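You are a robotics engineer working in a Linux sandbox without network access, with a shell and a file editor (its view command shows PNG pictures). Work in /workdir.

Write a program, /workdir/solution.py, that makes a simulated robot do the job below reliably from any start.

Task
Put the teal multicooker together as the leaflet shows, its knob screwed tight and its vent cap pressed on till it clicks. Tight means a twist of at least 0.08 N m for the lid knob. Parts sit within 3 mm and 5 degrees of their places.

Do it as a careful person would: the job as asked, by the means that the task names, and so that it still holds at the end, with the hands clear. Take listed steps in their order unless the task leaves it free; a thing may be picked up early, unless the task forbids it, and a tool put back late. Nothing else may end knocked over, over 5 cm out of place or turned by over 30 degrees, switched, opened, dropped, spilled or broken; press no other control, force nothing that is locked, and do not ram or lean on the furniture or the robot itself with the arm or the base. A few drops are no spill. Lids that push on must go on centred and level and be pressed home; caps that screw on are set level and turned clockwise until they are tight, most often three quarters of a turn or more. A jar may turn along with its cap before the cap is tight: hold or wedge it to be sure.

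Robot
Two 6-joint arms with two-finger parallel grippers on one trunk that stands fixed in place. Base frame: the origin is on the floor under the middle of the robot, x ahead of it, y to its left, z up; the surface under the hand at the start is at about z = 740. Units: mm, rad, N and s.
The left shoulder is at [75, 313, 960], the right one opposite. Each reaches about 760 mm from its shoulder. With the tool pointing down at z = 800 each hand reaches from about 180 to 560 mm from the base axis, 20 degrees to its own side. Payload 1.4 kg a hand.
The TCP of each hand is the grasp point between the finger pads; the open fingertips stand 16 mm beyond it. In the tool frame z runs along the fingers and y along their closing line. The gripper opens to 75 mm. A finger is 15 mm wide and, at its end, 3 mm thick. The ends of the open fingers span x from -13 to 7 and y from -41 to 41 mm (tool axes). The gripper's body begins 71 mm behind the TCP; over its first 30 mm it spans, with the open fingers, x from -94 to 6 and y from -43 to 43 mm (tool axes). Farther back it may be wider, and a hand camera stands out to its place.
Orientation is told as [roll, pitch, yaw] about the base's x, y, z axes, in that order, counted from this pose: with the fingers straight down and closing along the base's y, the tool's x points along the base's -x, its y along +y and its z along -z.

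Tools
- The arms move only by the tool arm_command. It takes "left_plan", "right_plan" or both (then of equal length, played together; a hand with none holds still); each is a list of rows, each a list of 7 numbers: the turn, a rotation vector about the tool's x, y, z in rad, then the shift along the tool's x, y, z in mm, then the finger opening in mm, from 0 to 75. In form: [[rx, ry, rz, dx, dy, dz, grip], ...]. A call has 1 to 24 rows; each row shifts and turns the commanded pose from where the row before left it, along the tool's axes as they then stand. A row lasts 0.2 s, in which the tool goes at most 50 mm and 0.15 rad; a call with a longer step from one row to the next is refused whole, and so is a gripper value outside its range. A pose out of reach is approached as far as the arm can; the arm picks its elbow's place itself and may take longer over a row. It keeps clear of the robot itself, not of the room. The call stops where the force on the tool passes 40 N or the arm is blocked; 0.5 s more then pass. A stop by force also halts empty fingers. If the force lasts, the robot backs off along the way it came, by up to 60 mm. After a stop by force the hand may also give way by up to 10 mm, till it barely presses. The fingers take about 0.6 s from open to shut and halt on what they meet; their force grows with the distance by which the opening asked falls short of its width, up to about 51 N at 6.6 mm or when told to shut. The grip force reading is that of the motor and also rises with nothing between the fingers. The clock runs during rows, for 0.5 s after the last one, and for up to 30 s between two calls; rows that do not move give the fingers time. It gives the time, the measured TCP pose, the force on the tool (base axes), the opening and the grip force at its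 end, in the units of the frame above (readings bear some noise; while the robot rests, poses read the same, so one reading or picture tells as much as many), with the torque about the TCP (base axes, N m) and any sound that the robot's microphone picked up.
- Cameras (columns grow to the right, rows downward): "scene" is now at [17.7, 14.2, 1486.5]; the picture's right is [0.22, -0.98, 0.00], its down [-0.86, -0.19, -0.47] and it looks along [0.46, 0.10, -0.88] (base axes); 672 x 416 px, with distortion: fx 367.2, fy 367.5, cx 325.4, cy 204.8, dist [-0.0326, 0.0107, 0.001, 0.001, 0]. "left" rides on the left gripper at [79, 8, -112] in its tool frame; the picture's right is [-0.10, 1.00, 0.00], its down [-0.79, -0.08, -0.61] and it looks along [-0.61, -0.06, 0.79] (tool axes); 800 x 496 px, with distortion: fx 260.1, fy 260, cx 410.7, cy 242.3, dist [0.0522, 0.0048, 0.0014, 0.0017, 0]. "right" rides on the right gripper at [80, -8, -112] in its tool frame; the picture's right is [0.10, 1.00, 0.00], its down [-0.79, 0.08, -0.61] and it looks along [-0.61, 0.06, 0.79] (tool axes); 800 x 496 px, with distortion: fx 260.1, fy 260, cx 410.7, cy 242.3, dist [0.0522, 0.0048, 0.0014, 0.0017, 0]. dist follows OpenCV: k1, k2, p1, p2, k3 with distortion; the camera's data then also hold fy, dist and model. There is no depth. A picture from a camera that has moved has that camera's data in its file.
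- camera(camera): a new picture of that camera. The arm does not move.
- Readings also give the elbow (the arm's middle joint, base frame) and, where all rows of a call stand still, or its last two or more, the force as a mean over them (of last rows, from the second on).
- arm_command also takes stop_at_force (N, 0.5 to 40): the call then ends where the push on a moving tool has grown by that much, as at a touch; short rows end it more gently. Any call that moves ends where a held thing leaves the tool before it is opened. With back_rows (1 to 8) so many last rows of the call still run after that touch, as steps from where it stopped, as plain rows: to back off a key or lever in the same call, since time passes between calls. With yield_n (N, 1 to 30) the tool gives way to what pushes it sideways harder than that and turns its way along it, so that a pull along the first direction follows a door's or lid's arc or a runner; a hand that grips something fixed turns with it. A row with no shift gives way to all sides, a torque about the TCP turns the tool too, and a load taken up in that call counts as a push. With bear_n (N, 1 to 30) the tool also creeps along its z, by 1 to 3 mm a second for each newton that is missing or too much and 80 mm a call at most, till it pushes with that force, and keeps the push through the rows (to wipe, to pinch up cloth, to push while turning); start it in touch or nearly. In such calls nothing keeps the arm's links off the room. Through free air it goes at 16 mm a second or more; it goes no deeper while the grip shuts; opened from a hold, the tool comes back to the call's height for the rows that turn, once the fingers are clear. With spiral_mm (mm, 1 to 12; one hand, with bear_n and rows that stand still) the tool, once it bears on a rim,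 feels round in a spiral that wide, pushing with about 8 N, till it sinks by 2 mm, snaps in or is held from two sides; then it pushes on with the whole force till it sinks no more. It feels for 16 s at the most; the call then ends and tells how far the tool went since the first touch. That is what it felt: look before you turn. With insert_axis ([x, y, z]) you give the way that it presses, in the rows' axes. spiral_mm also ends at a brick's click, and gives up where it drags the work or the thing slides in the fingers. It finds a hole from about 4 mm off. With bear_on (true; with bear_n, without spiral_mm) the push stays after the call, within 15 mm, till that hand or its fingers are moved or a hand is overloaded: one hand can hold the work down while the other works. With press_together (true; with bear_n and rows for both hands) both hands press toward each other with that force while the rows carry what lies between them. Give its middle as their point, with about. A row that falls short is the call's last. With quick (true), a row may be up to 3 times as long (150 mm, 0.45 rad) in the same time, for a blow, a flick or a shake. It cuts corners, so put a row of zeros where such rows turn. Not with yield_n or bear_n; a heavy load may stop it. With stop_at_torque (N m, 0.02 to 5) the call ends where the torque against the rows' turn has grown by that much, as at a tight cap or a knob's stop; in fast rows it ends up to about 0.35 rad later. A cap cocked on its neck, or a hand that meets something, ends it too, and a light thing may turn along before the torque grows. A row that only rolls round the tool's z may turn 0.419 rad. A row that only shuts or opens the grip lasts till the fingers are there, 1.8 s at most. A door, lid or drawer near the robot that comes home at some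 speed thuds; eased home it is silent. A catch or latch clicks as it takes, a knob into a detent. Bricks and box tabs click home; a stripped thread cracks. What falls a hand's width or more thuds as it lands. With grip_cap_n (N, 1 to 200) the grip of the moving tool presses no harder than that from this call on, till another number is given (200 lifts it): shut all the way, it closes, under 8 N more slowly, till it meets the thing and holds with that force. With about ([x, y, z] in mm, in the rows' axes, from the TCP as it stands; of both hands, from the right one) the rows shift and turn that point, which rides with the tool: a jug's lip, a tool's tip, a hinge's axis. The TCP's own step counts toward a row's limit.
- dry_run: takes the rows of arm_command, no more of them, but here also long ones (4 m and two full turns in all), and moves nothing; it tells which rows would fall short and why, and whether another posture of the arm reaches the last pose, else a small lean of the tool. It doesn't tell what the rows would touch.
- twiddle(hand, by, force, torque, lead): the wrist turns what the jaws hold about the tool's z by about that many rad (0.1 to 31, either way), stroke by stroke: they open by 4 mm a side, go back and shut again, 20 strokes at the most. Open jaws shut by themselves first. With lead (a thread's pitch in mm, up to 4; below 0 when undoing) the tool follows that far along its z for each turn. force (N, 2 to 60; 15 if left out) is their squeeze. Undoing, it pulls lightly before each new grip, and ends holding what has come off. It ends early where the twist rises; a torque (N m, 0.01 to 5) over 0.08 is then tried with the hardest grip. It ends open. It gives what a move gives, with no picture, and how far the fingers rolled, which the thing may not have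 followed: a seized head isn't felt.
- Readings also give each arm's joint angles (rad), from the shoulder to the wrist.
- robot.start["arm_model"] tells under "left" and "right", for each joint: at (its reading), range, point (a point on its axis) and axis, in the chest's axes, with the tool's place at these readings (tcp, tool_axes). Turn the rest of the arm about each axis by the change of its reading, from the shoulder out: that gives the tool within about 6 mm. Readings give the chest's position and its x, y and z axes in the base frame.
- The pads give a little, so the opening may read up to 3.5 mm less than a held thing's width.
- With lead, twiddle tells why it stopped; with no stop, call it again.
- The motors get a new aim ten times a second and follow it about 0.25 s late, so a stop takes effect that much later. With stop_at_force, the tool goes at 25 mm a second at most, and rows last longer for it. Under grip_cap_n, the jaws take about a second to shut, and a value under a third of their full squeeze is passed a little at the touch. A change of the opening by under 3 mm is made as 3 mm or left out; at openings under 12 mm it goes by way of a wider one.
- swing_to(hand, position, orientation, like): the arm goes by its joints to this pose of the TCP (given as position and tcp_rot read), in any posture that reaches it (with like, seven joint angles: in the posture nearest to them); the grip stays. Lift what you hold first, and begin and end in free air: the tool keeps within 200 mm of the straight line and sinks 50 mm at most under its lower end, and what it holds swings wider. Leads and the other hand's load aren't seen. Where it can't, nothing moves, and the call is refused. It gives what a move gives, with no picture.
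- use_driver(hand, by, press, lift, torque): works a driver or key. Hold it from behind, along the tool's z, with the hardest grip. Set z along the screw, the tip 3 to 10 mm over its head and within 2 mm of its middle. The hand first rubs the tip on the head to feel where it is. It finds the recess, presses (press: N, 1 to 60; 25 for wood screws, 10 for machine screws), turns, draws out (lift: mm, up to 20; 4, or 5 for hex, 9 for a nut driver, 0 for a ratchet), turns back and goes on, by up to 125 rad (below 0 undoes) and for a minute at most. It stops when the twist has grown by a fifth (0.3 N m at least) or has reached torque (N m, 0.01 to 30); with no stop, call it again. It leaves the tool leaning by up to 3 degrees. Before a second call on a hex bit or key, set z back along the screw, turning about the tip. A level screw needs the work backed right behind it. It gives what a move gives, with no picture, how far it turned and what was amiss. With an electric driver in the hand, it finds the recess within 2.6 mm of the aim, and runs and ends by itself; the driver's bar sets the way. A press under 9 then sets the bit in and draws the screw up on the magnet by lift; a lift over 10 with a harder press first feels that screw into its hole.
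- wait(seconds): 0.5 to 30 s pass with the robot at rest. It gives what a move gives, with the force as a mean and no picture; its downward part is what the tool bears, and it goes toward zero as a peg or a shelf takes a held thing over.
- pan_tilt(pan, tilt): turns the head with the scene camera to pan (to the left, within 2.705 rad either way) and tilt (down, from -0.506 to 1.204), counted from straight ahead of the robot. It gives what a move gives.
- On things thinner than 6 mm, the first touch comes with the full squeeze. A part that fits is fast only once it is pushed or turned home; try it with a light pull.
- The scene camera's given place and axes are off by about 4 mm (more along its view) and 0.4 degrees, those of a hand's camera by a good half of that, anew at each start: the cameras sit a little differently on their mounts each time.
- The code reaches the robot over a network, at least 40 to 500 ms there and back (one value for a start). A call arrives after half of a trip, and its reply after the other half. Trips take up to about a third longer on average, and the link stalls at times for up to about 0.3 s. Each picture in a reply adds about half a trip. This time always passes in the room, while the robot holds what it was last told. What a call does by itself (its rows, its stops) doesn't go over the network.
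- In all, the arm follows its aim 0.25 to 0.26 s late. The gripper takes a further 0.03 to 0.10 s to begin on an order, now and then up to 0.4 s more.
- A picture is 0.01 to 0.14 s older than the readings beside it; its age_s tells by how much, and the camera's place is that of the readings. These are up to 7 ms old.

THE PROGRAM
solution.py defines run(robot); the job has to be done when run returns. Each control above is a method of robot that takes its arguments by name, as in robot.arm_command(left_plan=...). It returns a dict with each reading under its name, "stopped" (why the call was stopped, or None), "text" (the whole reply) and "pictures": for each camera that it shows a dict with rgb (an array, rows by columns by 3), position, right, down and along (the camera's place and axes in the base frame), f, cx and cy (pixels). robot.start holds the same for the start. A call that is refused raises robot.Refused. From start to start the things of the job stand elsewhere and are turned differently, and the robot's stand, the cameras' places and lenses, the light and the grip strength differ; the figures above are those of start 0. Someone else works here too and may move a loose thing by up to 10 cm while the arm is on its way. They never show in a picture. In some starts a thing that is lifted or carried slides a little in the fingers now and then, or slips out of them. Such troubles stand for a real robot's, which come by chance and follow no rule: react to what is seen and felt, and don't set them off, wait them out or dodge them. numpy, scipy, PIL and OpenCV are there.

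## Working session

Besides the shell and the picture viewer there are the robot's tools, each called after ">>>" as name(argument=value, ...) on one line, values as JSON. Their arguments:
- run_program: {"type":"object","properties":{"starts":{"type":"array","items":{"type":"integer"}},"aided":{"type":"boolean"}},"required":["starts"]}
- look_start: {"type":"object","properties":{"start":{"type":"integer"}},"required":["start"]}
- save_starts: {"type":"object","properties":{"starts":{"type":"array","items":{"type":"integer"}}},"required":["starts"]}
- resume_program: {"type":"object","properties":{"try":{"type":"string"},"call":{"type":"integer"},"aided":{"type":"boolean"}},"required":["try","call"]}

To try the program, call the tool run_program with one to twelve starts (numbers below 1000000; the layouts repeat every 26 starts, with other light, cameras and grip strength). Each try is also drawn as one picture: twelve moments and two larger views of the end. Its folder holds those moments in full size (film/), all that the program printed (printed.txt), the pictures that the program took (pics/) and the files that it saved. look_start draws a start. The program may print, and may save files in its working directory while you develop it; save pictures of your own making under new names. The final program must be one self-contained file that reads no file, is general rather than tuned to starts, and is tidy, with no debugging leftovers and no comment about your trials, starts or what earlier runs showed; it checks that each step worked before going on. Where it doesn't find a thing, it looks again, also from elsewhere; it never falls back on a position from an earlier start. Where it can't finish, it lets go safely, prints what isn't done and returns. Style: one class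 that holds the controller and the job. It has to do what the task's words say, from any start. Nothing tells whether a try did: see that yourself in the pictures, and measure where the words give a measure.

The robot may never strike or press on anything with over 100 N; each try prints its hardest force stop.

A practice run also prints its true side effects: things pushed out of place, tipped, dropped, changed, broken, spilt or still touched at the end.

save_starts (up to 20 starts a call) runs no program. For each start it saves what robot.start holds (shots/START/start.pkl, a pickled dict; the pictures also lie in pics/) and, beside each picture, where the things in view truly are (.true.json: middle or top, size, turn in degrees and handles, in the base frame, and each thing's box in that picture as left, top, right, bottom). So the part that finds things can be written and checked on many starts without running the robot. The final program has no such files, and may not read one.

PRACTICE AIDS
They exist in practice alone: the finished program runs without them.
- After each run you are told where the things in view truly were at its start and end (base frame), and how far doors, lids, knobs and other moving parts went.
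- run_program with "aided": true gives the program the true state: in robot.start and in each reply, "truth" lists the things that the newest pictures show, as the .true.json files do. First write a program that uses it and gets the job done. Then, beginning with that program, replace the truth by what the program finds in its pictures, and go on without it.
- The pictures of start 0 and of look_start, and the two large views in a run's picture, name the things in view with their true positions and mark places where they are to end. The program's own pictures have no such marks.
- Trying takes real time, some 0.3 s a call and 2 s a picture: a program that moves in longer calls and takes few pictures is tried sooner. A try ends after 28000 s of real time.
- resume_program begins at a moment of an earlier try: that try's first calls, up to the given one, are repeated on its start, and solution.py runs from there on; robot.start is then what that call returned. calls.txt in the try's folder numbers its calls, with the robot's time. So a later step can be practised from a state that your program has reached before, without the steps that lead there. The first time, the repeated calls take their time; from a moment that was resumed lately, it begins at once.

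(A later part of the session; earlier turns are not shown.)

```bash
cd /workdir; cat src/b_see.py
```

```text
Setback = RuntimeError


class Assembler:
    """The controller and the job."""

    def __init__(self, robot):
        self.robot = robot
        self.random = np.random.default_rng(0)
        self.bounds = None
        self.gains = {}
        self.heard = ""
        self.arms = {hand: self.make_arm(hand, robot.start) for hand in HANDS}
        self.parts = {name: SimpleNamespace(name=name, shape=shape, period=PERIODS.get(name, 0.0), pose=None,
                                            holder=None, aimed=False, seated=False, rows=54 + 6 * i + np.arange(6))
                      for i, (name, shape) in enumerate(SHAPES.items())}
        self.start_filter()

    # ------------------------------------------------------------ the arms

    def make_arm(self, hand, start):
        """The arm's dimensions from its model: a turning base, three joints in one plane and a wrist."""
        model, joints = start["arm_model"][hand], [0, 1, 3, 4, 5, 6]
        at, limits, points, axes = (np.array(model[key], float)[joints] for key in ("at", "range", "point", "axis"))
        points = points + start["chest position"]
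        tool = frame(np.add(model["tcp"], start["chest position"]),
                     Rotation.from_matrix(np.transpose(model["tool_axes"])).as_matrix())
        heading = np.arctan2(-axes[1, 0], axes[1, 1])
        plane = upright(points[0], heading)
        flat = carry(invert(plane), points)
        along = (points[5] - points[4]) @ axes[4]
        wrist = points[4] + along * axes[4]
        links = np.diff(np.vstack([flat[1:4], carry(invert(plane), [wrist])]), axis=0)
        arm = SimpleNamespace(
            hand=hand, rows=24 * HANDS.index(hand) + np.arange(24), base=points[0], shoulder=flat[1] * [1, 0, 1],
            lengths=norm(links), wrist=carry(invert(tool), [wrist])[0], signs=np.ones(6), zeros=np.zeros(6),
            limits=limits, held=None, opening=40.0, bias=np.zeros(6), push=0.0)
        arm.signs[[0, 4, 5]] = np.sign([axes[0, 2], axes[4] @ plane[:3, 0], axes[5] @ tool[:3, 2]])
        arm.zeros = at - self.joints_for(arm, tool)
        self.take_readings(arm, start)
        arm.aim = arm.joints
        arm.mount = invert(arm.read) @ self.given_pose(start["pictures"][hand])
        return arm

    @staticmethod
    def links_at(arm, joints):
        """The frames at base, shoulder, elbow, forearm's end, wrist and TCP."""
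        angles = (joints - arm.zeros) * arm.signs
        steps = [arm.base, arm.shoulder, *np.outer(arm.lengths, UP)]
        poses = [np.eye(4)]
        for k, axis in enumerate((2, 1, 1, 1, 0)):
            poses.append(poses[-1] @ frame(steps[k], turn(np.multiply.outer(angles[..., k], np.eye(3)[axis]))))
        poses.append(poses[-1] @ upright((0, 0, 0), angles[..., 5]) @ frame(-arm.wrist))
        return np.stack(poses[1:], axis=-3)

    @staticmethod
    def joints_for(arm, tool):
        """The joint angles that put the TCP at a pose; NaN where it is out of reach."""
        wrist = carry(tool, [arm.wrist])[..., 0, :] - arm.base
        heading = np.arctan2(wrist[..., 1], wrist[..., 0])
        axes = turn(np.multiply.outer(-heading, UP)) @ tool[..., :3, :3]
        pitch = np.arctan2(axes[..., 0, 2], axes[..., 2, 2]) % (2 * np.pi)
        lean = -np.arcsin(np.clip(axes[..., 1, 2], -1, 1))
        roll = np.arctan2(axes[..., 1, 0], axes[..., 1, 1])
        upper, fore, last = arm.lengths
        out = np.hypot(wrist[..., 0], wrist[..., 1]) - arm.shoulder[0] - last * np.sin(pitch)
        high = wrist[..., 2] - arm.shoulder[2] - last * np.cos(pitch)
        with np.errstate(invalid="ignore"):
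            elbow = np.arccos((out ** 2 + high ** 2 - upper ** 2 - fore ** 2) / (2 * upper * fore))
        shoulder = np.arctan2(out, high) - np.arctan2(fore * np.sin(elbow), upper + fore * np.cos(elbow))
        return np.stack([heading, shoulder, elbow, pitch - shoulder - elbow, lean, roll], -1) * arm.signs + arm.zeros

    def take_readings(self, arm, reply):
        axes = Rotation.from_euler("xyz", reply[arm.hand + "_tcp_rot"]).as_matrix() @ FINGERS_DOWN
        self.set_read_pose(arm, frame(reply[arm.hand + "_position"], axes))
        arm.gap = reply[arm.hand + "_finger_gap"]

    def set_read_pose(self, arm, pose):
        joints = self.joints_for(arm, pose)
        if np.isfinite(joints).all():
            arm.joints = joints
        arm.read = pose

    # ---------------------------------------------------------- the filter
    # Rows of an arm: joint offsets, base error, camera mount error, and a wobble of the hand that is
    # forgotten as the arm moves. Then the scene camera's error, and the error of each part's pose.

    WOBBLE = np.array([0.6, 0.6, 0.6, 0.003, 0.003, 0.003])

    def start_filter(self):
        spread = np.r_[0.007, 0.008, 0.008, 0.05, 0.035, 0.05, 15, 15, 6, 0.005, 0.005, 0.005,
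                       2.5, 2.5, 3.0, 0.004, 0.004, 0.004, self.WOBBLE]
        self.errors = np.zeros(54)
        self.cover = np.diag(np.r_[spread, spread, 4, 4, 7, 0.007, 0.007, 0.007, np.zeros(6 * len(self.parts))] ** 2)
        for arm in self.arms.values():
            arm.seen_at = arm.joints
            slope = self.slope_of(lambda: self.tool(arm), arm.rows)
            self.update(slope, np.diag([1 / 6.0 ** 2] * 3 + [0] * 3), np.zeros(6), np.zeros((6, 6)))

    def true_links(self, arm, joints):
        error = self.errors[arm.rows]
        links = self.base_error(arm) @ self.links_at(arm, joints + error[:6])
        links[..., 5, :, :] = links[..., 5, :, :] @ twist(error[18:])
        return links

    def base_error(self, arm):
        return frame(arm.base) @ twist(self.errors[arm.rows[6:12]]) @ frame(-arm.base)

    def tool(self, arm):
        """Where the TCP truly is."""
        return self.true_links(arm, arm.joints)[5]

    def joints_to_reach(self, arm, tool):
        """The joint readings at which the TCP truly is at this pose."""
        error = self.errors[arm.rows]
        return self.joints_for(arm, invert(self.base_error(arm)) @ tool @ invert(twist(error[18:]))) - error[:6]

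    def place_of(self, part):
        return self.tool(part.holder) @ part.pose if part.holder else part.pose

    def eye_of(self, view):
        if view.arm is None:
            return view.given @ twist(self.errors[48:54])
        return self.tool(view.arm) @ view.arm.mount @ twist(self.errors[view.arm.rows[12:18]])

    def slope_of(self, pose_now, rows):
        """How a pose changes, in its own axes, with these rows of the errors."""
        slope, back = np.zeros((6, len(self.cover))), invert(pose_now())
        for row in rows:
            self.errors[row] += 1e-4
            slope[:, row] = twist_of(back @ pose_now()) / 1e-4
            self.errors[row] -= 1e-4
        return slope

    def update(self, slope, information, pull, noise):
        shared = self.cover @ slope.T
        gain = shared @ np.linalg.inv(np.eye(6) + information @ (slope @ shared + noise))
        change = gain @ pull
        self.cover -= gain @ information @ shared.T
        self.cover = (self.cover + self.cover.T) / 2
        self.errors += change[:54]
        for part in self.known_parts():
            part.pose = part.pose @ twist(change[part.rows])

    def known_parts(self):
        return [part for part in self.parts.values() if part.pose is not None]

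    def loosen(self, part, shift, tilt=0.0, yaw=0.0, rise=0.0):
        """Allows that the part has moved by about so much."""
        self.cover[part.rows, part.rows] += np.square([shift, shift, rise, tilt, tilt, yaw * bool(part.period)])

    def put(self, part, pose, shift, holder=None, **doubt):
        """Starts the part's estimate anew; a held part's pose is told in the tool's frame."""
        part.pose, part.holder = pose, holder
        self.cover[part.rows, :] = self.cover[:, part.rows] = 0
        self.loosen(part, shift, **doubt)

    def hand_over(self, part, holder):
        """Tells the part's pose from now on in this arm's tool frame, or with None in the base frame."""
        arm, old = holder or part.holder, part.pose

        def pose_now():
            return (invert(self.tool(arm)) if holder else self.tool(arm)) @ old

        change = np.eye(len(self.cover))
        change[part.rows] += self.slope_of(pose_now, arm.rows)
        self.cover = change @ self.cover @ change.T
        part.pose, part.holder, arm.held = pose_now(), holder, holder and part

    # -------------------------------------------------------- the pictures

    @staticmethod
    def given_pose(picture):
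        axes = np.array([picture[key] for key in ("right", "down", "along")], float).T
        return frame(picture["position"], Rotation.from_matrix(axes).as_matrix())

    @staticmethod
    def pixels(view, points):
        """Pixels of points in the camera's frame; far off the picture for those that it cannot see."""
        depth = np.maximum(points[..., 2], 1e-3)
        x, y = points[..., 0] / depth, points[..., 1] / depth
        k1, k2, p1, p2 = view.dist[:4]
        square = np.minimum(x * x + y * y, 4.0)
        scale = 1 + k1 * square + k2 * square ** 2
        bent = np.stack([x * scale + 2 * p1 * x * y + p2 * (square + 2 * x * x),
                         y * scale + 2 * p2 * x * y + p1 * (square + 2 * y * y)], -1)
        return np.where(square[..., None] < 4, bent * view.focal + view.centre, -1000.0)

    @staticmethod
    def sample(image, pixels):
        flat = pixels.reshape(len(pixels), -1, 2).astype(np.float32)
        return cv2.remap(image, flat, None, cv2.INTER_LINEAR).reshape(pixels.shape[:-1] + image.shape[2:])

    def make_view(self, camera, picture):
        view = SimpleNamespace(
            camera=camera, arm=self.arms.get(camera), given=self.given_pose(picture), dist=picture["dist"],
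            focal=np.array([picture["f"], picture["fy"]]), centre=np.array([picture["cx"], picture["cy"]]))
        if view.arm:
            self.set_read_pose(view.arm, view.given @ invert(view.arm.mount))
            self.forget_wobble(view.arm)
        rgb = picture["rgb"].astype(np.float32)
        view.open = self.open_pixels(view, rgb.shape[:2])
        view.rgb = rgb * self.white_balance(view, rgb)
        view.slopes = []
        for blur in (0.7, 2.0):
            smooth = cv2.GaussianBlur(self.opponents(view.rgb), (0, 0), blur)
            view.slopes.append([cv2.Sobel(smooth, -1, *way, scale=(0.5 + 0.7 * blur) / 8) for way in ((1, 0), (0, 1))])
        return view

    @staticmethod
    def opponents(rgb):
        """Brightness, yellow against blue, and green against red."""
        mix = np.array([[1 / 3, 0.75, -1.1], [1 / 3, 0.75, 1.1], [1 / 3, -1.5, 0]], np.float32)
        return rgb.astype(np.float32) @ mix

    @staticmethod
    def warmth(rgb):
        return (rgb[..., 0] - rgb[..., 2]) / (rgb[..., 0] + rgb[..., 2] + 30)

    def forget_wobble(self, arm):
        kept = 0.97 * np.exp(-np.abs(arm.joints - arm.seen_at).sum() / 0.5)
        rows, arm.seen_at = arm.rows[18:], arm.joints
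        self.errors[rows] *= kept
        self.cover[rows, :] *= kept
        self.cover[:, rows] *= kept
        self.cover[rows, rows] += (1 - kept ** 2) * self.WOBBLE ** 2

    def open_pixels(self, view, size):
        """1 where the picture isn't covered by an arm; the camera's own fingers are left to the ray casts."""
        grid = np.stack(np.meshgrid(np.arange(1.5, size[1], 4), np.arange(1.5, size[0], 4)), -1)
        flat = cv2.undistortPoints(((grid - view.centre) / view.focal).reshape(-1, 1, 2), np.eye(3), np.array(view.dist))
        rays = np.c_[flat[:, 0], np.ones(len(flat))]
        rays = rays @ self.eye_of(view)[:3, :3].T / norm(rays)[:, None]
        eye, hidden = self.eye_of(view)[:3, 3], np.zeros(len(rays), bool)
        for arm in self.arms.values():
            if arm is view.arm:
                tool = self.tool(arm)
                hidden |= np.isfinite(first_hit(RAIL, carry(invert(tool), [eye])[0], rays @ tool[:3, :3])[0])
            else:
                balls, radii = self.balls_of(arm, arm.joints, arm.gap)
                hidden |= (rays @ (balls - eye).T > np.sqrt(np.abs(norm(balls - eye) ** 2 - (radii + 10) ** 2))).any(1)
        mask = 1 - hidden.reshape(grid.shape[:2]).astype(np.float32)
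        mask[[0, -1]] = mask[:, [0, -1]] = 0
        return cv2.resize(mask, size[::-1])

    def white_balance(self, view, rgb):
        """Gains that give the bare table its usual colour."""
        x0, y0, y1 = (self.bounds.front, self.bounds.right, self.bounds.left) if self.bounds else (320, -400, 450)
        spots = np.array(list(itertools.product(np.arange(x0 + 15, x0 + 380, 15), np.arange(y0 + 15, y1, 15), [TABLE_Z])))
        eye = self.eye_of(view)
        pixels = self.pixels(view, carry(invert(eye), spots))
        bare = (self.sample(view.open, pixels) > 0.9) & (self.cast(view, spots - eye[:3, 3])[1] == WOOD)
        colours = self.sample(rgb, pixels)[bare]
        warmth = self.warmth(colours)
        if len(colours) > 40 and np.percentile(warmth, 75) > 0.11:
            wood = colours[np.abs(warmth - np.percentile(warmth, 75)) < 0.035]
            self.gains[view.camera] = COLOURS[WOOD] / np.maximum(np.median(wood, 0), 20)
        return self.gains.get(view.camera, np.ones(3)).astype(np.float32)

    def cast(self, view, rays, bodies=None):
        """Depth and colour of what the camera should see along rays given in the base frame."""
        eye, rays = self.eye_of(view)[:3, 3], rays / norm(rays)[:, None]
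        if bodies is None:
            bodies = [(part.shape, self.place_of(part)) for part in self.known_parts()]
        if view.arm:
            bodies = bodies + [(FINGER, self.finger_pose(view.arm, side)) for side in (-1, 1)]
        depth, colour = np.full(len(rays), np.inf), np.full(len(rays), WOOD)
        for shape, pose in bodies:
            back = invert(pose)
            reach, paint = first_hit(shape, carry(back, [eye])[0], rays @ back[:3, :3].T)
            depth, colour = np.minimum(depth, reach), np.where(reach < depth, paint, colour)
        return depth, colour

    def finger_pose(self, arm, side):
        return self.tool(arm) @ frame((0, side * arm.gap / 2, 0), np.diag([1, side, 1]))

    # ------------------------------------------------ fitting parts to edges

    def edges_of(self, view, part, pose):
        """The part's edges that the camera sees at this pose, with the change of colour to expect at each."""
        eye = self.eye_of(view)
        relative = invert(eye) @ pose
        scale = norm(carry(relative, [part.shape.middle])[0]) / view.focal[0]
        points, directions = outline_points(part.shape, invert(relative)[:3, 3], max(3.5 * scale, 1.5))
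        inside = self.sample(view.open, self.pixels(view, carry(relative, points))) > 0.9
        points, directions = points[inside], directions[inside]
        rays = carry(pose, points) - eye[:3, 3]
        across = np.cross(directions @ pose[:3, :3].T, rays)
        across *= (norm(rays) / np.maximum(norm(across), 1e-9) / view.focal[0])[:, None]
        bodies = [(other.shape, pose if other is part else self.place_of(other)) for other in self.known_parts()]
        if part.pose is None:
            bodies.append((part.shape, pose))
        fan = np.vstack([rays + step * across for step in (-1.8, -0.3, 0.3, 1.8)])
        depth, colour = (a.reshape(4, -1) for a in self.cast(view, fan, bodies))
        behind = depth[1:3] - norm(rays)
        keep = (behind.max(0) > -1.2) & (behind.min(0) < 0.6 + 2 * scale) & (colour != ROBOT).all(0)
        keep &= (colour[0] == colour[1]) & (colour[2] == colour[3])
        keep &= (behind.min(0) > -8) | (behind.max(0) > 1e3)
        keep &= (colour[1] != colour[2]) | (behind.max(0) > 4 + 4 * scale)
        return self.expect(points[keep], directions[keep], colour[1, keep], colour[2, keep])

    def expect(self, points, directions, before, after):
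        """Dark or strongly coloured stuff gives an edge a known sign; elsewhere brightness may go either way."""
        sides = np.array([before, after])
        dark = np.isin(sides, (BLACK, SHADE, ROBOT)).any(0) & (before != after)
        vivid = np.isin(sides, (TEAL, RED)).any(0) & (before != after)
        wooden = (sides == WOOD).any(0)
        change = self.opponents(COLOURS[after] - COLOURS[before])
        change[:, 0] *= np.where(dark, 1, 0.2)
        change *= ((dark | vivid | wooden) / np.maximum(norm(change), 1e-6))[:, None]
        return SimpleNamespace(points=points, directions=directions, change=change,
                               either=np.where(dark | vivid, 0, np.where(wooden, 0.4, 0.7)),
                               trust=np.where(dark | vivid | wooden, 1.0, np.where(before == after, 0.4, 0.7)))

    def projected(self, view, edges, relative):
        """The edges' pixels, their normals, and how the pixels move with a twist of the part."""
        pixels = self.pixels(view, carry(relative, edges.points))
        moves = [np.eye(3)[k] for k in range(3)] + [np.cross(np.eye(3)[k], edges.points) for k in range(3)]
        slope = np.stack([(self.pixels(view, carry(relative, edges.points + 1e-4 * move)) - pixels) / 1e-4
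                          for move in moves], -1)
        along = np.einsum("nij,nj->ni", slope[..., :3], edges.directions)
        return pixels, along[:, ::-1] * [1, -1] / np.maximum(norm(along), 1e-9)[:, None], slope

    def evidence(self, view, edges, pixels, normals, level=0):
        """How strongly the picture shows each edge at its row of pixels."""
        right, down = (self.sample(image, pixels) for image in view.slopes[level])
        nx, ny = normals.T[:, :, None, None]
        across, along = right * nx + down * ny, right * ny - down * nx
        change, either = edges.change[:, None], edges.either[:, None]
        signed = (across * change).sum(-1) - 0.5 * np.abs((along * change).sum(-1))
        return np.maximum(signed, either * np.maximum(np.abs(across[..., 0]) - 0.5 * np.abs(along[..., 0]), 0))

    def nearest_edges(self, view, edges, pixels, normals, window):
        """The distance along its normal to each edge in the picture, and how sure that is."""
        steps = np.arange(-window - 1, window + 1.01, 0.5)
        profile = self.evidence(view, edges, pixels[:, None] + steps[:, None] * normals[:, None], normals)
        inner = profile[:, 2:-2]
        peaks = (inner >= profile[:, 1:-3]) & (inner > profile[:, 3:-1])
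        merit = peaks * inner / (inner + 6) * np.exp(-0.5 * (steps[2:-2] / (0.6 * window)) ** 2)
        best, each = merit.argmax(1) + 2, np.arange(len(pixels))
        low, top, high = (profile[each, best + k] for k in (-2, 0, 2))
        offset = steps[best] + np.clip(0.5 * (low - high) / np.minimum(low - 2 * top + high, -1e-6), -0.5, 0.5)
        return offset, (merit.max(1) > 0) * top ** 2 / (top ** 2 + 2.5 ** 2)

    def rough_fit(self, view, edges, relative, cover):
        """Searches the likely twists of the part for the one that lays its edges best on the picture."""
        pixels, normals, slope = self.projected(view, edges, relative)
        values, vectors = np.linalg.eigh(cover)
        root = vectors * np.sqrt(np.maximum(values, 0))
        spread = np.sqrt(np.square(np.einsum("ni,nij->nj", normals, slope) @ root).sum(1).mean())
        if spread < 1.0:
            return np.zeros(6)
        some = self.random.permutation(len(pixels))[:110]
        edges = SimpleNamespace(**{key: value[some] for key, value in vars(edges).items()})
        draws = 1.3 * self.random.standard_normal((int(np.clip(60 * spread ** 2, 300, 5000)), 6))
        for level, width in ((1, 3.0), (1, 1.5), (0, 0.8), (0, 0)):
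            tried = pixels[some, None] + np.einsum("nij,kj->nki", slope[some] @ root, draws)
            strength = self.evidence(view, edges, tried, normals[some], level)
            merit = edges.trust @ (strength / (strength + 4)) / edges.trust.sum() - 0.004 * np.square(draws).sum(1)
            best = draws[np.argsort(-merit)[:8]]
            draws = np.vstack([best, np.repeat(best, 40, 0) + self.random.standard_normal((320, 6)) * min(width / spread, 0.7)])
        return root @ best[0]

    def fine_fit(self, view, edges, relative, cover, change, windows):
        """Pulls the edges onto those of the picture: the twist, what the picture tells, and the share found."""
        for window in windows:
            pixels, normals, slope = self.projected(view, edges, relative @ twist(change))
            offset, sure = self.nearest_edges(view, edges, pixels, normals, window)
            slope = np.einsum("ni,nij->nj", normals, slope)
            wanted, miss = offset + slope @ change, offset
            for _ in range(3):
                weight = edges.trust * sure / (1 + (miss / (0.3 * window)) ** 2) ** 2 / 0.8 ** 2
                information, pull = slope.T @ (slope * weight[:, None]), slope.T @ (weight * wanted)
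                change = cover @ np.linalg.solve(np.eye(6) + information @ cover, pull)
                miss = wanted - slope @ change
        found = (edges.trust * sure * (np.abs(miss) < 1.1)).sum()
        return SimpleNamespace(change=change, information=information, pull=pull, share=found / edges.trust.sum(),
                               support=found - 0.5 * edges.trust.sum())

    MODEL_NOISE = np.diag([0.3, 0.3, 0.3, 0.003, 0.003, 0.004]) ** 2

    def model_noise(self, view, part, pose):
        """How far a fit may be off however well the edges agree: more from afar, and in a small part's distance."""
        sight = carry(invert(pose), [self.eye_of(view)[:3, 3]])[0] - part.shape.middle
        distance = np.r_[sight, 0, 0, 0] * 0.25 / part.shape.size
        return self.MODEL_NOISE * max(1.0, norm(sight) / 180) ** 2 + np.outer(distance, distance)

    def slope_in_view(self, view, part):
        """How the part's pose as the camera sees it changes with the filter's rows."""
        rows = view.arm.rows if view.arm else np.arange(48, 54)
        if part.holder is view.arm and view.arm:
            rows = rows[12:18]
        elif part.holder:
            rows = np.r_[rows, part.holder.rows]
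        slope = self.slope_of(lambda: invert(self.eye_of(view)) @ self.place_of(part), rows)
        slope[:, part.rows] = np.eye(6)
        return slope

    def fit(self, view, part, pose, cover):
        """Fits the part's edges near a pose; None where too little of it is in sight."""
        relative, edges = invert(self.eye_of(view)) @ pose, self.edges_of(view, part, pose)
        if edges.trust.sum() < 10:
            return None
        fit = SimpleNamespace(change=self.rough_fit(view, edges, relative, cover))
        for windows in ((3.5, 2.5), (2, 2)):
            edges = self.edges_of(view, part, pose @ twist(fit.change))
            if edges.trust.sum() < 10:
                return None
            fit = self.fine_fit(view, edges, relative, cover, fit.change, windows)
        fit.pose = pose @ twist(fit.change)
        if fit.change @ np.linalg.solve(cover, fit.change) > 45:
            fit.share = min(fit.share, 0.4)
        return fit

    def cover_in_view(self, view, part):
        slope = self.slope_in_view(view, part)
        return slope, slope @ self.cover @ slope.T + self.model_noise(view, part, self.place_of(part))

    def measure(self, view, part, needed=0.55):
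        """Fits the part near its estimate and keeps a good fit. Returns the share of edges found; None if unseen."""
        slope, cover = self.cover_in_view(view, part)
        fit = self.fit(view, part, self.place_of(part), cover)
        if fit and fit.share >= needed:
            self.update(slope, fit.information, fit.pull, self.model_noise(view, part, fit.pose))
        return fit and fit.share

    def measure_yaw(self, view, part):
        """Scores every turn that the part may have, and keeps the one that the picture clearly bears out."""
        scores, yaws = self.vent_scores(view, part) if part.shape is SHAPES["lid"] else self.outline_scores(view, part)
        yaw = yaws[scores.argmax()]
        if scores.max() > scores[np.abs(wrap(yaws - yaw, part.period)) > 20 * DEG].max(initial=0) + 1:
            self.turn_estimate(part, yaw)
            self.loosen(part, 0.5, yaw=(2 if part.shape is SHAPES["lid"] else 8) * DEG)
            self.measure(view, part)
            part.aimed = True

    def turn_estimate(self, part, yaw):
        axes = np.kron(np.eye(2), turn(yaw * UP))
        part.pose = part.pose @ upright((0, 0, 0), yaw)
        self.cover[part.rows, :] = axes.T @ self.cover[part.rows, :]
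        self.cover[:, part.rows] = self.cover[:, part.rows] @ axes

    def vent_scores(self, view, lid):
        """For each turn of the lid, how well the dark mouth of the vent pipe shows where it would be."""
        yaws, around = np.arange(360) * DEG, np.arange(8) * 45 * DEG
        spots = [(VENT_X + out + r * np.cos(angle), r * np.sin(angle), VENT_TOP)
                 for out in (-1.6, -0.8, 0, 0.8, 1.6) for r in (1.2, 3.5) for angle in around]
        eye, places = self.eye_of(view), self.place_of(lid) @ upright((0, 0, 0), yaws)
        light = self.sample(view.rgb.mean(-1), self.pixels(view, carry(invert(eye) @ places, spots)))
        mouth, lip = np.moveaxis(light.reshape(360, -1, 2, 8), 2, 0)
        contrast = np.sort((lip - mouth) / (lip + mouth + 20), -1)[..., :2].mean(-1).max(1)
        rays = carry(places, [(VENT_X, 0, VENT_TOP)])[:, 0] - eye[:3, 3]
        return contrast / 0.07 * (self.cast(view, rays)[0] > norm(rays) - 6), yaws

    def outline_scores(self, view, part):
        """For each turn of the part, how many of its edges the picture shows."""
        self.loosen(part, 2.0)
        cover = self.cover_in_view(view, part)[1]
        cover[5, :] = cover[:, 5] = 0
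        cover[5, 5] = (8 * DEG) ** 2
        pose, found = self.place_of(part), [(0.0, 0.0)]
        for yaw in np.arange(0, part.period - 1e-6, (180 if part.name == "cooker" else 15) * DEG):
            axes = np.kron(np.eye(2), turn(yaw * UP))
            fit = self.fit(view, part, pose @ upright((0, 0, 0), yaw), axes.T @ cover @ axes)
            if fit:
                found.append((fit.support / 2.5, yaw + fit.change[5]))
        return np.array(found).T

    def measure_fingers(self, view):
        """Finds how the hand camera sits on the hand from the edges of the fingers."""
        arm = view.arm
        lines = np.array([(np.array(line) + [0, arm.gap / 2, 0]) * [1, side, 1] for side in (-1, 1) for line in FINGER_EDGES])
        ways = np.repeat(lines[:, 1] - lines[:, 0], 12, 0)
        points = np.repeat(lines[:, 0], 12, 0) + np.tile(np.linspace(0, 1, 12), 4)[:, None] * ways
        finger_first = np.repeat([False, True, True, False], 12)
        edges = self.expect(points, ways / norm(ways)[:, None], *np.where([finger_first, ~finger_first], ROBOT, STEEL))
        relative = invert(self.eye_of(view)) @ self.tool(arm)
        slope = self.slope_of(lambda: invert(self.eye_of(view)) @ self.tool(arm), arm.rows[12:18])
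        cover = slope @ self.cover @ slope.T
        change = self.rough_fit(view, edges, relative, cover)
        fit = self.fine_fit(view, edges, relative, cover, change, (3, 2, 2))
        if fit.share > 0.75:
            self.update(slope, fit.information, fit.pull, 2 * self.MODEL_NOISE)
        return fit.share

    def slack_of(self, part):
        """The spread of the small moves that the part makes unnoticed: in the hand it sinks and swings."""
        if not part.holder:
            loose = 0.15 * (part.pose[2, 3] > TABLE_Z + 1)
            return np.diag([0.3, 0.3, loose, loose / 70, loose / 70, 0.004 * bool(part.period)]) ** 2
        tool = invert(part.pose)
        pads = carry(tool, [PAD])[0]
        moves = [np.r_[np.cross(pads, axis), axis] * angle * DEG for axis, angle in zip(tool[:3, :3].T, (0.3, 0.7, 0.3))]
        moves = np.vstack([moves, np.diag([0.15, 0.15, 0.4, 0, 0, 0])]) * [1, 1, 1, 1, 1, bool(part.period)]
        return moves.T @ moves

    def follow(self, view, part):
        """Measures a part that matters now, allowing for a sudden shift if the picture shows one."""
        cover, slack = self.cover_in_view(view, part)[1], 15 ** 2 * self.slack_of(part)
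        near, far = (self.fit(view, part, self.place_of(part), cover + more) for more in (0, slack))
        if far and far.share > max(0.55, near.share + 0.06 if near else 0):
            self.cover[np.ix_(part.rows, part.rows)] += slack
        return self.measure(view, part, 0.5)

    def measure_all(self, view, wanted=()):
        """Measures the parts in sight, the large and near ones first."""
        eye = self.eye_of(view)[:3, 3]
        sizes = {p.name: p.shape.size / norm(self.place_of(p)[:3, 3] - eye) for p in self.known_parts()}
        shares = {}
        for name in sorted(sizes, key=sizes.get, reverse=True):
            part = self.parts[name]
            if name in wanted or not view.arm or sizes[name] > 0.04 and not part.holder:
                self.cover[np.ix_(part.rows, part.rows)] += self.slack_of(part) * (1 if part.holder else 0.2)
                shares[name] = self.follow(view, part) if name in wanted else self.measure(view, part, 0.65)
        return shares
```

```bash
cd /workdir; cat src/c_find.py src/d_plan.py
```

```text
    # ------------------------------------------------------- finding parts

    CELL = 2.5
    PLAN = np.stack(np.meshgrid(np.arange(100, 1000, CELL), np.arange(-800, 850, CELL), [TABLE_Z], indexing="ij"),
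                    -1)[:, :, 0]

    def plan_view(self, view):
        """The picture laid on the table's plane: for each colour, from -1 (not it) to 1 (it), 0 where hidden."""
        pixels = self.pixels(view, carry(invert(self.eye_of(view)), self.PLAN))
        rgb = self.sample(cv2.GaussianBlur(view.rgb, (0, 0), 0.6), pixels)
        light, warm = rgb.mean(-1), self.warmth(rgb)
        teal = (rgb[..., 1] - rgb[..., 0]) / (rgb[..., 1] + rgb[..., 0] + 30)

        def above(value, level, width):
            return np.clip((value - level) / width, -1, 1)

        plain = np.minimum(above(-warm, -0.185, 0.04), above(-teal, -0.08, 0.04))
        maps = {WOOD: np.minimum.reduce([above(warm, 0.185, 0.04), above(teal, -0.25, 0.05), above(light, 60, 20)]),
                TEAL: above(teal, 0.06, 0.06), RED: above(-teal, 0.25, 0.1),
                BLACK: np.minimum(above(-light, -85, 25), above(-np.abs(teal), -0.2, 0.05)),
                WHITE: np.minimum(plain, above(light, 85, 25)), STEEL: np.minimum(plain, above(light, 85, 25)),
                GREY: np.minimum.reduce([plain, above(light, 40, 15), above(-light, -140, 30)]),
                SHADE: np.minimum(plain, above(-light, -160, 30))}
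        seen = self.sample(view.open, pixels)
        return {colour: (value * seen).astype(np.float32) for colour, value in maps.items()}

    def find_table(self, maps):
        """The table's front and side edges, where the wood ends."""
        xs, ys = self.PLAN[:, 0, 0], self.PLAN[0, :, 1]

        def edge(profile, places, sign, low, high):
            step = sign * np.convolve(profile, np.r_[np.ones(8), 0, -np.ones(8)], "same")
            return places[np.where((places > low) & (places < high), step, -np.inf).argmax()]

        wood = np.maximum(maps[WOOD], 0)
        front = edge(wood[:, np.abs(ys - 50) < 400].mean(1), xs, 1, 150, 450)
        across = wood[(xs > front) & (xs < front + 400)].mean(0)
        return SimpleNamespace(front=front, right=edge(across, ys, 1, -750, -300), left=edge(across, ys, -1, 300, 800))

    def clear_known(self, view, maps):
        """The maps without what the known parts cover, and without the background around the table."""
        seen = self.cast(view, self.PLAN.reshape(-1, 3) - self.eye_of(view)[:3, 3])[1].reshape(self.PLAN.shape[:2])
        free = cv2.erode((seen == WOOD).astype(np.float32), np.ones((3, 3)))
        x, y, table = self.PLAN[..., 0], self.PLAN[..., 1], self.bounds
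        top = (x > table.front) & (x < table.front + 430) & (y > table.right) & (y < table.left)
        return {colour: np.where(top, value, 0 if colour == WOOD else np.minimum(value, 0.3)) * free
                for colour, value in maps.items()}

    def match(self, view, maps, shape, pose, reach):
        """Slides the part's outline over the maps around a pose. Returns the best score, up to 1, and its pose."""
        eye, origin = self.eye_of(view)[:3, 3], self.PLAN[0, 0, :2]
        corners = carry(pose, shape.corners)
        if corners[:, 2].max() > eye[2] - 40:
            return -1.0, pose
        shadow = eye[:2] + (corners[:, :2] - eye[:2]) * ((eye[2] - TABLE_Z) / (eye[2] - corners[:, 2:]))
        steps, size = int(reach / self.CELL), np.array(self.PLAN.shape[:2])
        low = np.clip(((shadow.min(0) - origin) / self.CELL).astype(int) - 5, steps, size - steps)
        high = np.clip(((shadow.max(0) - origin) / self.CELL).astype(int) + 7, steps, size - steps)
        if (high - low).min() < 8:
            return -1.0, pose
        patch = self.PLAN[low[0]:high[0], low[1]:high[1]]
        rays = (patch.reshape(-1, 3) - eye) @ pose[:3, :3]
        depth, colour = first_hit(shape, carry(invert(pose), [eye])[0], rays / norm(rays)[:, None])
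        body, colour = np.isfinite(depth).reshape(patch.shape[:2]), colour.reshape(patch.shape[:2])
        if not body.any():
            return -1.0, pose
        rim = (cv2.dilate(body.astype(np.uint8), np.ones((9, 9))) > 0) & ~body
        paints = np.unique(colour[body])
        weights = {paint: body & (colour == paint) for paint in paints}
        total = sum(np.sqrt(weight.sum()) for weight in weights.values())
        weights = {paint: 0.7 * weight / np.sqrt(weight.sum()) / total for paint, weight in weights.items()}
        weights[WOOD] = 0.3 * rim / max(rim.sum(), 1)
        window = np.s_[low[0] - steps:high[0] + steps, low[1] - steps:high[1] + steps]
        scores = sum(cv2.matchTemplate(maps[paint][window], weight.astype(np.float32), cv2.TM_CCORR)
                     for paint, weight in weights.items())
        scale = self.CELL * (eye[2] - corners[:, 2].mean()) / (eye[2] - TABLE_Z)
        moves = (np.stack(np.indices(scores.shape), -1) - steps) * scale
        x, y, table = pose[0, 3] + moves[..., 0], pose[1, 3] + moves[..., 1], self.bounds
        scores[(x < table.front) | (x > table.front + 450) | (y < table.right) | (y > table.left)] = -1
        best = np.unravel_index(scores.argmax(), scores.shape)
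        return float(scores[best]), shifted(pose, (*moves[best], 0))

    def search(self, view, maps, part):
        """The poses on the table where the part may stand, the best first."""
        table, step = self.bounds, 130 if view.arm is None else 70
        cells = itertools.product(np.arange(table.front + step / 2, table.front + 460, step),
                                  np.arange(table.right + step / 2, table.left + step / 2, step), [TABLE_Z])
        rough_yaws = (0, 90 * DEG) if part.name == "paddle" else (0,)
        rough = sorted((self.match(view, maps, part.shape, upright(cell, yaw), 0.65 * step)
                        for cell in cells for yaw in rough_yaws), key=lambda found: -found[0])
        places = []
        for score, pose in rough:
            if score > max(0.05, rough[0][0] - 0.3) and all(norm(pose[:3, 3] - p) > 25 for p in places):
                places.append(pose[:3, 3])
        yaws = np.arange(0, part.period, 15 * DEG) if part.period and part.name != "lid" else [0.0]
        found = [max((self.match(view, maps, part.shape, upright(place, yaw), 15) for yaw in yaws),
                     key=lambda found: found[0]) for place in places[:3]]
        return sorted(found, key=lambda found: -found[0])

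    def find_parts(self, view):
        """Looks for the parts whose places aren't known: the large ones first, and of those the surest."""
        maps = self.plan_view(view)
        if self.bounds is None:
            self.bounds = self.find_table(maps)
        for names in (("cooker", "pot", "basket", "lid", "rack"), ("cap", "knob", "cup", "paddle")):
            missing = [self.parts[name] for name in names if self.parts[name].pose is None]
            free = self.clear_known(view, maps) if missing else None
            found = []
            for part in missing:
                cover = np.diag([5, 5, 0, 0, 0, 8 * DEG * bool(part.period)]) ** 2 + self.MODEL_NOISE
                for score, pose in self.search(view, free, part):
                    fit = score > 0.3 and self.fit(view, part, pose, cover)
                    if fit and fit.share > 0.55 and score + fit.share > 1.05:
                        found.append((score + fit.share, part, fit))
            for _, part, fit in sorted(found, key=lambda entry: -entry[0]):
                if part.pose is None and not self.overlaps(part, fit.pose):
                    self.adopt(view, part, fit)

    def overlaps(self, part, pose):
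        """Whether the part could not stand there because of a part that is known."""
        def girth(shape):
            return np.abs(shape.corners[shape.corners[:, 2] < 25, 1]).max()

        return any(norm(other.pose[:2, 3] - pose[:2, 3]) < girth(part.shape) + girth(other.shape) - 8
                   for other in self.known_parts() if not other.holder and other is not part)

    def adopt(self, view, part, fit):
        """Takes a fit of a part that stands on the table as its new estimate."""
        self.put(part, upright((*fit.pose[:2, 3], TABLE_Z), yaw_of(fit.pose)), 30.0, yaw=10 * DEG * (part.name != "lid"))
        part.aimed = not part.period
        self.update(self.slope_in_view(view, part), fit.information, fit.pull - fit.information @ fit.change,
                    self.model_noise(view, part, fit.pose))

    # ------------------------------------------------------------ planning

    # Balls (x, y, z, radius) that cover a finger, whose pad is at y = 0, and the rest of the hand.
    FINGER_BALLS = np.array(
        [(x, thick / 2, z, max(thick / 2, 2.5))
         for z, back, thick in ((13.5, -9, 4), (8, -13, 5), (2, -17, 6), (-6, -23, 8), (-16, -32, 11),
                                (-28, -47, 17), (-43, -78, 24), (-58, -90, 26))
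         for x in np.linspace(7 - max(thick / 2, 2.5), back + max(thick / 2, 2.5), 3 + (z < -20))])
    HAND_BALLS = np.array(
        [(x, y, -79, 18) for x in (-78, -43, -8) for y in (-30, 0, 30)]
        + [(-44, 0, z, 36) for z in (-110, -140, -170)]
        + [(x, 0, -125, 12) for x in (5, 30, 55)] + [(89, y, -123, 21) for y in (-12, 12)], float)
    TILTS = np.array([-24, -16, -8, 0, 8, 16, 24, 32, 40, 46, 51, 60]) * DEG

    def hand_balls(self, gap):
        finger = self.FINGER_BALLS + [0, gap / 2, 0, 0]
        return np.vstack([finger, finger * [1, -1, 1, 1], self.HAND_BALLS])

    def balls_of(self, arm, joints, gap):
        """Middles and radii of balls that cover the arm at these joint readings."""
        links, hand = self.true_links(arm, joints), self.hand_balls(gap)
        shares = np.linspace(0, 1, 6)
        groups = [(5, hand[:, :3], hand[:, 3]), (4, [(-35, 0, -5), (-62, 0, -5)], [38, 38]),
                  (2, np.outer(shares, UP) * arm.lengths[1], [58, 48, 36, 32, 32, 42]),
                  (1, np.outer(shares[:-1], UP) * arm.lengths[0], [55, 45, 42, 42, 52])]
        return (np.concatenate([carry(links[..., k, :, :], points) for k, points, _ in groups], -2),
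                np.concatenate([radii for _, _, radii in groups]))

    def bodies_but(self, *parts):
        return [(part.shape, part.pose) for part in self.known_parts() if not part.holder and part not in parts]

    @staticmethod
    def gaps_to(bodies, balls, radii):
        """The least gap between each set of balls and the bodies, up to about 60 mm."""
        gaps, radii = np.full(balls.shape[:-1], 60.0), np.broadcast_to(radii, balls.shape[:-1])
        for shape, pose in bodies:
            local = carry(invert(pose), balls)
            near = (norm(local - shape.middle) - radii < shape.size + 60) & (local[..., 2] - radii < shape.height + 60)
            gaps[near] = np.minimum(gaps[near], distance_to(shape, local[near]) - radii[near])
        return gaps.min(-1)

    def gaps_to_room(self, balls, radii):
        """The least gap to the wall, the counter, the leaflets behind the parts and the robot's own plate."""
        x, y, z = np.moveaxis(balls, -1, 0)
        table = self.bounds
        back = max([table.front + 412] + [pose[0, 3] + 35 for _, pose in self.bodies_but()])
        gaps = [y - table.right + 10, np.maximum(table.left + 25 - y, z - 935), np.maximum(table.left + 80 - y, z - 1200),
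                np.maximum(back + 0.15 * (z - TABLE_Z) - x, z - 1020), np.maximum(x - 160, z - 895)]
        return (np.min(gaps, 0) - radii).min(-1)

    @staticmethod
    def strain(arm, joints):
        """The cost of a posture: high near a joint's end or a straight elbow, endless beyond."""
        margin = np.minimum(joints - arm.limits[:, 0], arm.limits[:, 1] - joints)
        margin[..., 2] = np.minimum(margin[..., 2], (joints[..., 2] - arm.zeros[2] - 0.2) / 2.5)
        with np.errstate(invalid="ignore"):
            return np.where(margin.min(-1) > 0.05, 4 * np.exp(-np.maximum(margin, 0) / 0.1).sum(-1), np.inf)

    def grasps_of(self, part):
        """All ways to hold the part, as arrays over the hand's heading (24 steps) and the kind of hold."""
        grips, sides, tilts = zip(*[(grip, side, tilt) for grip in GRIPS[part.name]
                                    for side in ((-1, 1) if grip.radius else (1,)) for tilt in self.TILTS])
        ahead = np.array([frame((0, side * grip.radius, grip.height), turn((0, -tilt, 0)) @ FINGERS_DOWN) @ frame(-PAD)
                          for grip, side, tilt in zip(grips, sides, tilts)])
        costs = np.array([[grip.cost if heading in grip.headings else np.inf for grip in grips]
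                          for heading in range(0, 360, 15)])
        return SimpleNamespace(tools=upright((0, 0, 0), np.arange(24) * 15 * DEG)[:, None] @ ahead, grips=grips,
                               costs=costs + ((np.array(tilts) - 10 * DEG) / (22 * DEG)) ** 2)

    def costs_at(self, arm, part, pose, rise, bodies, setting=False):
        """For each grasp, the cost of having the hand on the part at this pose and so much above it."""
        grasps = self.grasps_of(part)
        joints = np.array([self.joints_to_reach(arm, shifted(pose, up * UP) @ grasps.tools) for up in (0, rise / 2, rise)])
        costs = self.strain(arm, joints).max(0)
        costs += np.nan_to_num(0.25 * joints[0, ..., 5] ** 2 + 1.5 * (joints[0, ..., 4] - np.pi / 2) ** 2)
        gaps = np.array([grip.width + 8 if setting else grip.opening for grip in grasps.grips])
        for gap in np.unique(gaps):
            tried = np.isfinite(costs) & (gaps == gap)
            if tried.any():
                balls, radii = self.balls_of(arm, joints[:, tried], gap)
                things = self.gaps_to(bodies, balls, radii).min(0) - (0 if setting else 3)
                room = self.gaps_to_room(balls, radii).min(0)
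                floor = (balls[..., 2] - radii - TABLE_Z).min((0, 2))
                blocked = (things < 0) | (floor < 0.5) | (room < -12)
                costs[tried] += np.where(blocked, np.inf, 4 * np.exp(-things / 5) + 4 * np.exp(-room / 10))
        return costs

    def costs_of_arms(self, *arguments, **options):
        return np.array([self.costs_at(arm, *arguments, **options) for arm in self.arms.values()])

    def best_move(self, part, taking, setting, turns, first_turn=0):
        """The cheapest arm, grasp and turn (in steps of 15 degrees) for a move between two tables of costs."""
        taking = np.roll(taking, -first_turn, 1) + self.grasps_of(part).costs
        total = np.array([taking + np.roll(setting, -steps, 1) for steps in turns])
        turn_index, hand, *grasp = np.unravel_index(total.argmin(), total.shape)
        return SimpleNamespace(cost=total.min(), arm=self.arms[HANDS[hand]], grasp=tuple(grasp),
                               part=part, yaw=turns[turn_index] * 15 * DEG, spot=None)

    @staticmethod
    def turns_of(part):
        return range(0, 24, round(part.period / (15 * DEG)) or 1)

    def seat_of(self, part):
        """Where the part belongs: on the part under it, and as near to the cooker's own axis as that allows."""
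        under, place, _ = SEATS[part.name]
        under, cooker = self.place_of(self.parts[under]), self.place_of(self.parts["cooker"])
        seat = carry(under, [place])[0]
        if part.name in ("rack", "basket", "lid"):
            seat[:2] += np.clip((cooker[:2, 3] - seat[:2]) / 2, -0.5, 0.5)
        return upright(seat, yaw_of(cooker))

    def lift_of(self, part):
        """How far the part has to rise to come free."""
        place = self.place_of(part)[:3, 3]
        if part.name in SEATS and place[2] > TABLE_Z + 20 and self.parts[SEATS[part.name][0]].pose is not None:
            return max(self.seat_of(part)[2, 3] + SEATS[part.name][2] - place[2], 0) + 18
        return 22.0

    @staticmethod
    def hover_of(part):
        """How far above its grasp the hand stops to look."""
        return part.shape.height - GRIPS[part.name][0].height + 40

    def taking_costs(self, part):
        """The costs of taking the part where it is; of a held part, only the present grasp counts."""
        if not part.holder:
            return self.costs_of_arms(part, part.pose, max(self.hover_of(part), self.lift_of(part)), self.bodies_but(part))
        misfit = norm((part.pose @ self.grasps_of(part).tools - np.eye(4))[..., :3, :] * [50, 50, 50, 1]).sum(-1)
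        return np.array([np.where((misfit == misfit.min()) & (arm is part.holder), 0, np.inf) for arm in self.arms.values()])

    def crowding(self, part, places):
        """The cost of standing the part at each place: endless where it has no room on the table."""
        points = carry(places, part.shape.corners)
        gaps = np.minimum(self.gaps_to(self.bodies_but(part), points * [1, 1, 0] + (TABLE_Z + 10) * UP, 0.0),
                          self.gaps_to(self.bodies_but(part), points, 0.0))
        edge = points[..., part.shape.corners[:, 2] < 20, 0].min(-1) - self.bounds.front
        inside = np.array([self.overlaps(part, place) for place in places])
        return np.where((gaps > 12) & (edge > 10) & ~inside, 8 * np.exp(-gaps / 18) + 4 * np.exp(-np.abs(edge) / 15), np.inf)

    RELAY_COST = 7.0

    def plan_relay(self, part, taking, seating):
        """The best move to a place on the table from where the part can be taken anew."""
        spots = upright(list(itertools.product(self.bounds.front + np.arange(40, 300, 35), range(-420, 421, 35), [TABLE_Z])))
        crowding, best = self.crowding(part, spots), SimpleNamespace(cost=np.inf)
        reaches = np.array([norm(spots[:, :2, 3] - arm.base[:2]) for arm in self.arms.values()])
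        takers, seaters = (np.isfinite(table).any((1, 2)) for table in (taking, seating))
        far = sum(np.abs(reaches[able] - 340).min(0, initial=1e4) for able in (takers, seaters))
        tried = []
        for index in np.argsort(crowding + far / 40):
            spot = spots[index]
            if len(tried) < 14 and np.isfinite(crowding[index]) and all(norm(spot[:2, 3] - t) > 60 for t in tried):
                tried.append(spot[:2, 3])
                there = self.costs_of_arms(part, spot, self.hover_of(part), self.bodies_but(part))
                for steps in range(round(part.period / (15 * DEG)) or 1):
                    move = self.best_move(part, taking, there, (np.array(self.turns_of(part)) + steps) % 24)
                    move.cost += self.best_move(part, there, seating, self.turns_of(part), steps).cost
                    move.cost, move.spot = move.cost + crowding[index] + self.RELAY_COST, spot
                    best = min(best, move, key=lambda move: move.cost)
        return best

    def plan(self, part, direct=True):
        """The part's next move: to its seat or, where that is much easier, first to another place on the table."""
        taking = self.taking_costs(part)
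        seating = self.costs_of_arms(part, self.seat_of(part), SEATS[part.name][2] + 20, self.bodies_but(part), setting=True)
        move = self.best_move(part, taking, seating + (0 if direct else np.inf), self.turns_of(part))
        if move.cost > seating.min() + 2 * self.RELAY_COST:
            move = min(move, self.plan_relay(part, taking, seating), key=lambda move: move.cost)
        if np.isfinite(move.cost):
            return move
        others = [other for other in self.known_parts() if other.name in SEATS and other is not part and not other.seated]
        for other in others if direct and not part.holder else ():
            costs = self.costs_of_arms(part, part.pose, self.hover_of(part), self.bodies_but(part, other))
            if np.isfinite(costs + self.grasps_of(part).costs).any() > np.isfinite(taking + self.grasps_of(part).costs).any():
                return self.plan(other, direct=False)
        raise Setback(f"there is no way to move the {part.name}")

    STROKE = 6

    def best_stroke(self, knob, seat, bodies):
        """The cheapest arm and grasp from which the hand can turn the knob clockwise by a stroke."""
        costs = self.costs_of_arms(knob, seat, 25, bodies)
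        costs = np.mean([np.roll(costs, steps, 1) for steps in range(self.STROKE + 1)], 0)
        return self.best_move(knob, costs, np.zeros_like(costs), [0])

    def ease_at(self, stand, takings):
        """The cost of putting the cup and the paddle into a cooker that stands so."""
        places, cost = {"cooker": stand}, 0.0
        for name, (under, place, _) in SEATS.items():
            places[name] = places[under] @ frame(place)
        stack = [(SHAPES[name], places[name]) for name in ("cooker", "basket", "lid", "knob", "cap")]
        for name, taking in takings.items():
            part = self.parts[name]
            seating = self.costs_of_arms(part, places[name], SEATS[name][2] + 20, stack, setting=True)
            cost += min(self.best_move(part, taking, seating, self.turns_of(part)).cost,
                        (seating + self.grasps_of(part).costs).min() + 2 * self.RELAY_COST)
        return cost

    def plan_stand(self):
        """The move that brings the cooker to where the arms reach all its seats; None if it stands well."""
        cooker, knob = self.parts["cooker"], self.parts["knob"]
        takings = {name: self.taking_costs(self.parts[name]) for name in ("cup", "paddle")}
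        taking, pose = self.taking_costs(cooker), self.place_of(cooker)

        def knob_cost(spot):
            return 2 * self.best_stroke(knob, shifted(spot, KNOB_HEIGHT * UP), []).cost

        best = SimpleNamespace(cost=np.inf if cooker.holder else knob_cost(pose) + self.ease_at(pose, takings) - 12, spot=None)
        options = []
        for place in itertools.product(max(self.bounds.front + 105, 330) + np.arange(0, 151, 30), range(-150, 151, 30), [TABLE_Z]):
            crowding = self.crowding(cooker, upright(place, np.arange(24) * 15 * DEG))
            if np.isfinite(crowding).any():
                options.append((knob_cost(upright(place)) + crowding.min() + abs(place[1]) / 100, place, crowding))
        for cost, place, crowding in sorted(options, key=lambda option: option[0])[:8]:
            there = self.costs_of_arms(cooker, upright(place), 22, self.bodies_but(cooker))
            for steps in range(self.random.integers(2), 24, 2):
                move = self.best_move(cooker, taking, there, [steps])
                move.cost, move.spot = move.cost / 2 + cost - crowding.min() + crowding[steps], upright(place)
                if move.cost < best.cost:
                    move.cost += self.ease_at(upright(place, move.yaw), takings)
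                    best = min(best, move, key=lambda move: move.cost)
        return best

    def route(self, arm, goal):
        """Joint waypoints to the goal that keep the arm and what it holds clear of everything."""
        bodies, best = self.bodies_but(), (np.inf, None)
        for attempt in range(90):
            size = attempt and self.random.uniform(0.1, 1.0 + attempt / 60)
            shares = np.array([[self.random.uniform(0, 0.3)], [self.random.uniform(0.7, 1)]])
            detours = size * self.random.uniform([0, -0.5, -0.3, -0.4, 0, 0], [0, 0, 0.45, 0.1, 0, 0], (2, 6))
            path = np.vstack([arm.joints, arm.joints + shares * (goal - arm.joints) + detours, goal])
            joints = along(path, np.linspace(0, 1, 46))
            tools = self.true_links(arm, joints)[:, 5]
            lengths = norm(np.diff(tools[:, :3, 3], axis=0)) + 80 * norm(np.diff(joints, axis=0))
            cost = lengths.sum() / 100 + self.strain(arm, path[1:3]).sum() * bool(attempt) / 4
            if cost >= best[0]:
                continue
            balls, radii = self.balls_of(arm, joints, max(arm.gap, arm.opening))
            if arm.held:
                places = tools @ arm.held.pose
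                cost += (np.arccos(np.minimum(places[:, 2, 2], 1)).max() / (12 * DEG)) ** 2
                balls = np.concatenate([balls, carry(places, arm.held.shape.corners[::2])], 1)
                radii = np.r_[radii, np.zeros(balls.shape[1] - len(radii))]
            gaps = np.minimum.reduce([self.gaps_to(bodies, balls, radii), self.gaps_to_room(balls, radii) + 10,
                                      (balls[..., 2] - radii - TABLE_Z).min(1)])
            cost += lengths @ np.exp((20 - gaps[1:]) / 8) / 30 + 100 * max(0, min(gaps[0], gaps[-1], 12) - 2 - gaps.min())
            if cost < best[0]:
                best = (cost, path[1:])
            if best[0] < lengths.sum() / 100 + 0.3 and not attempt:
                break
        return best[1]
```

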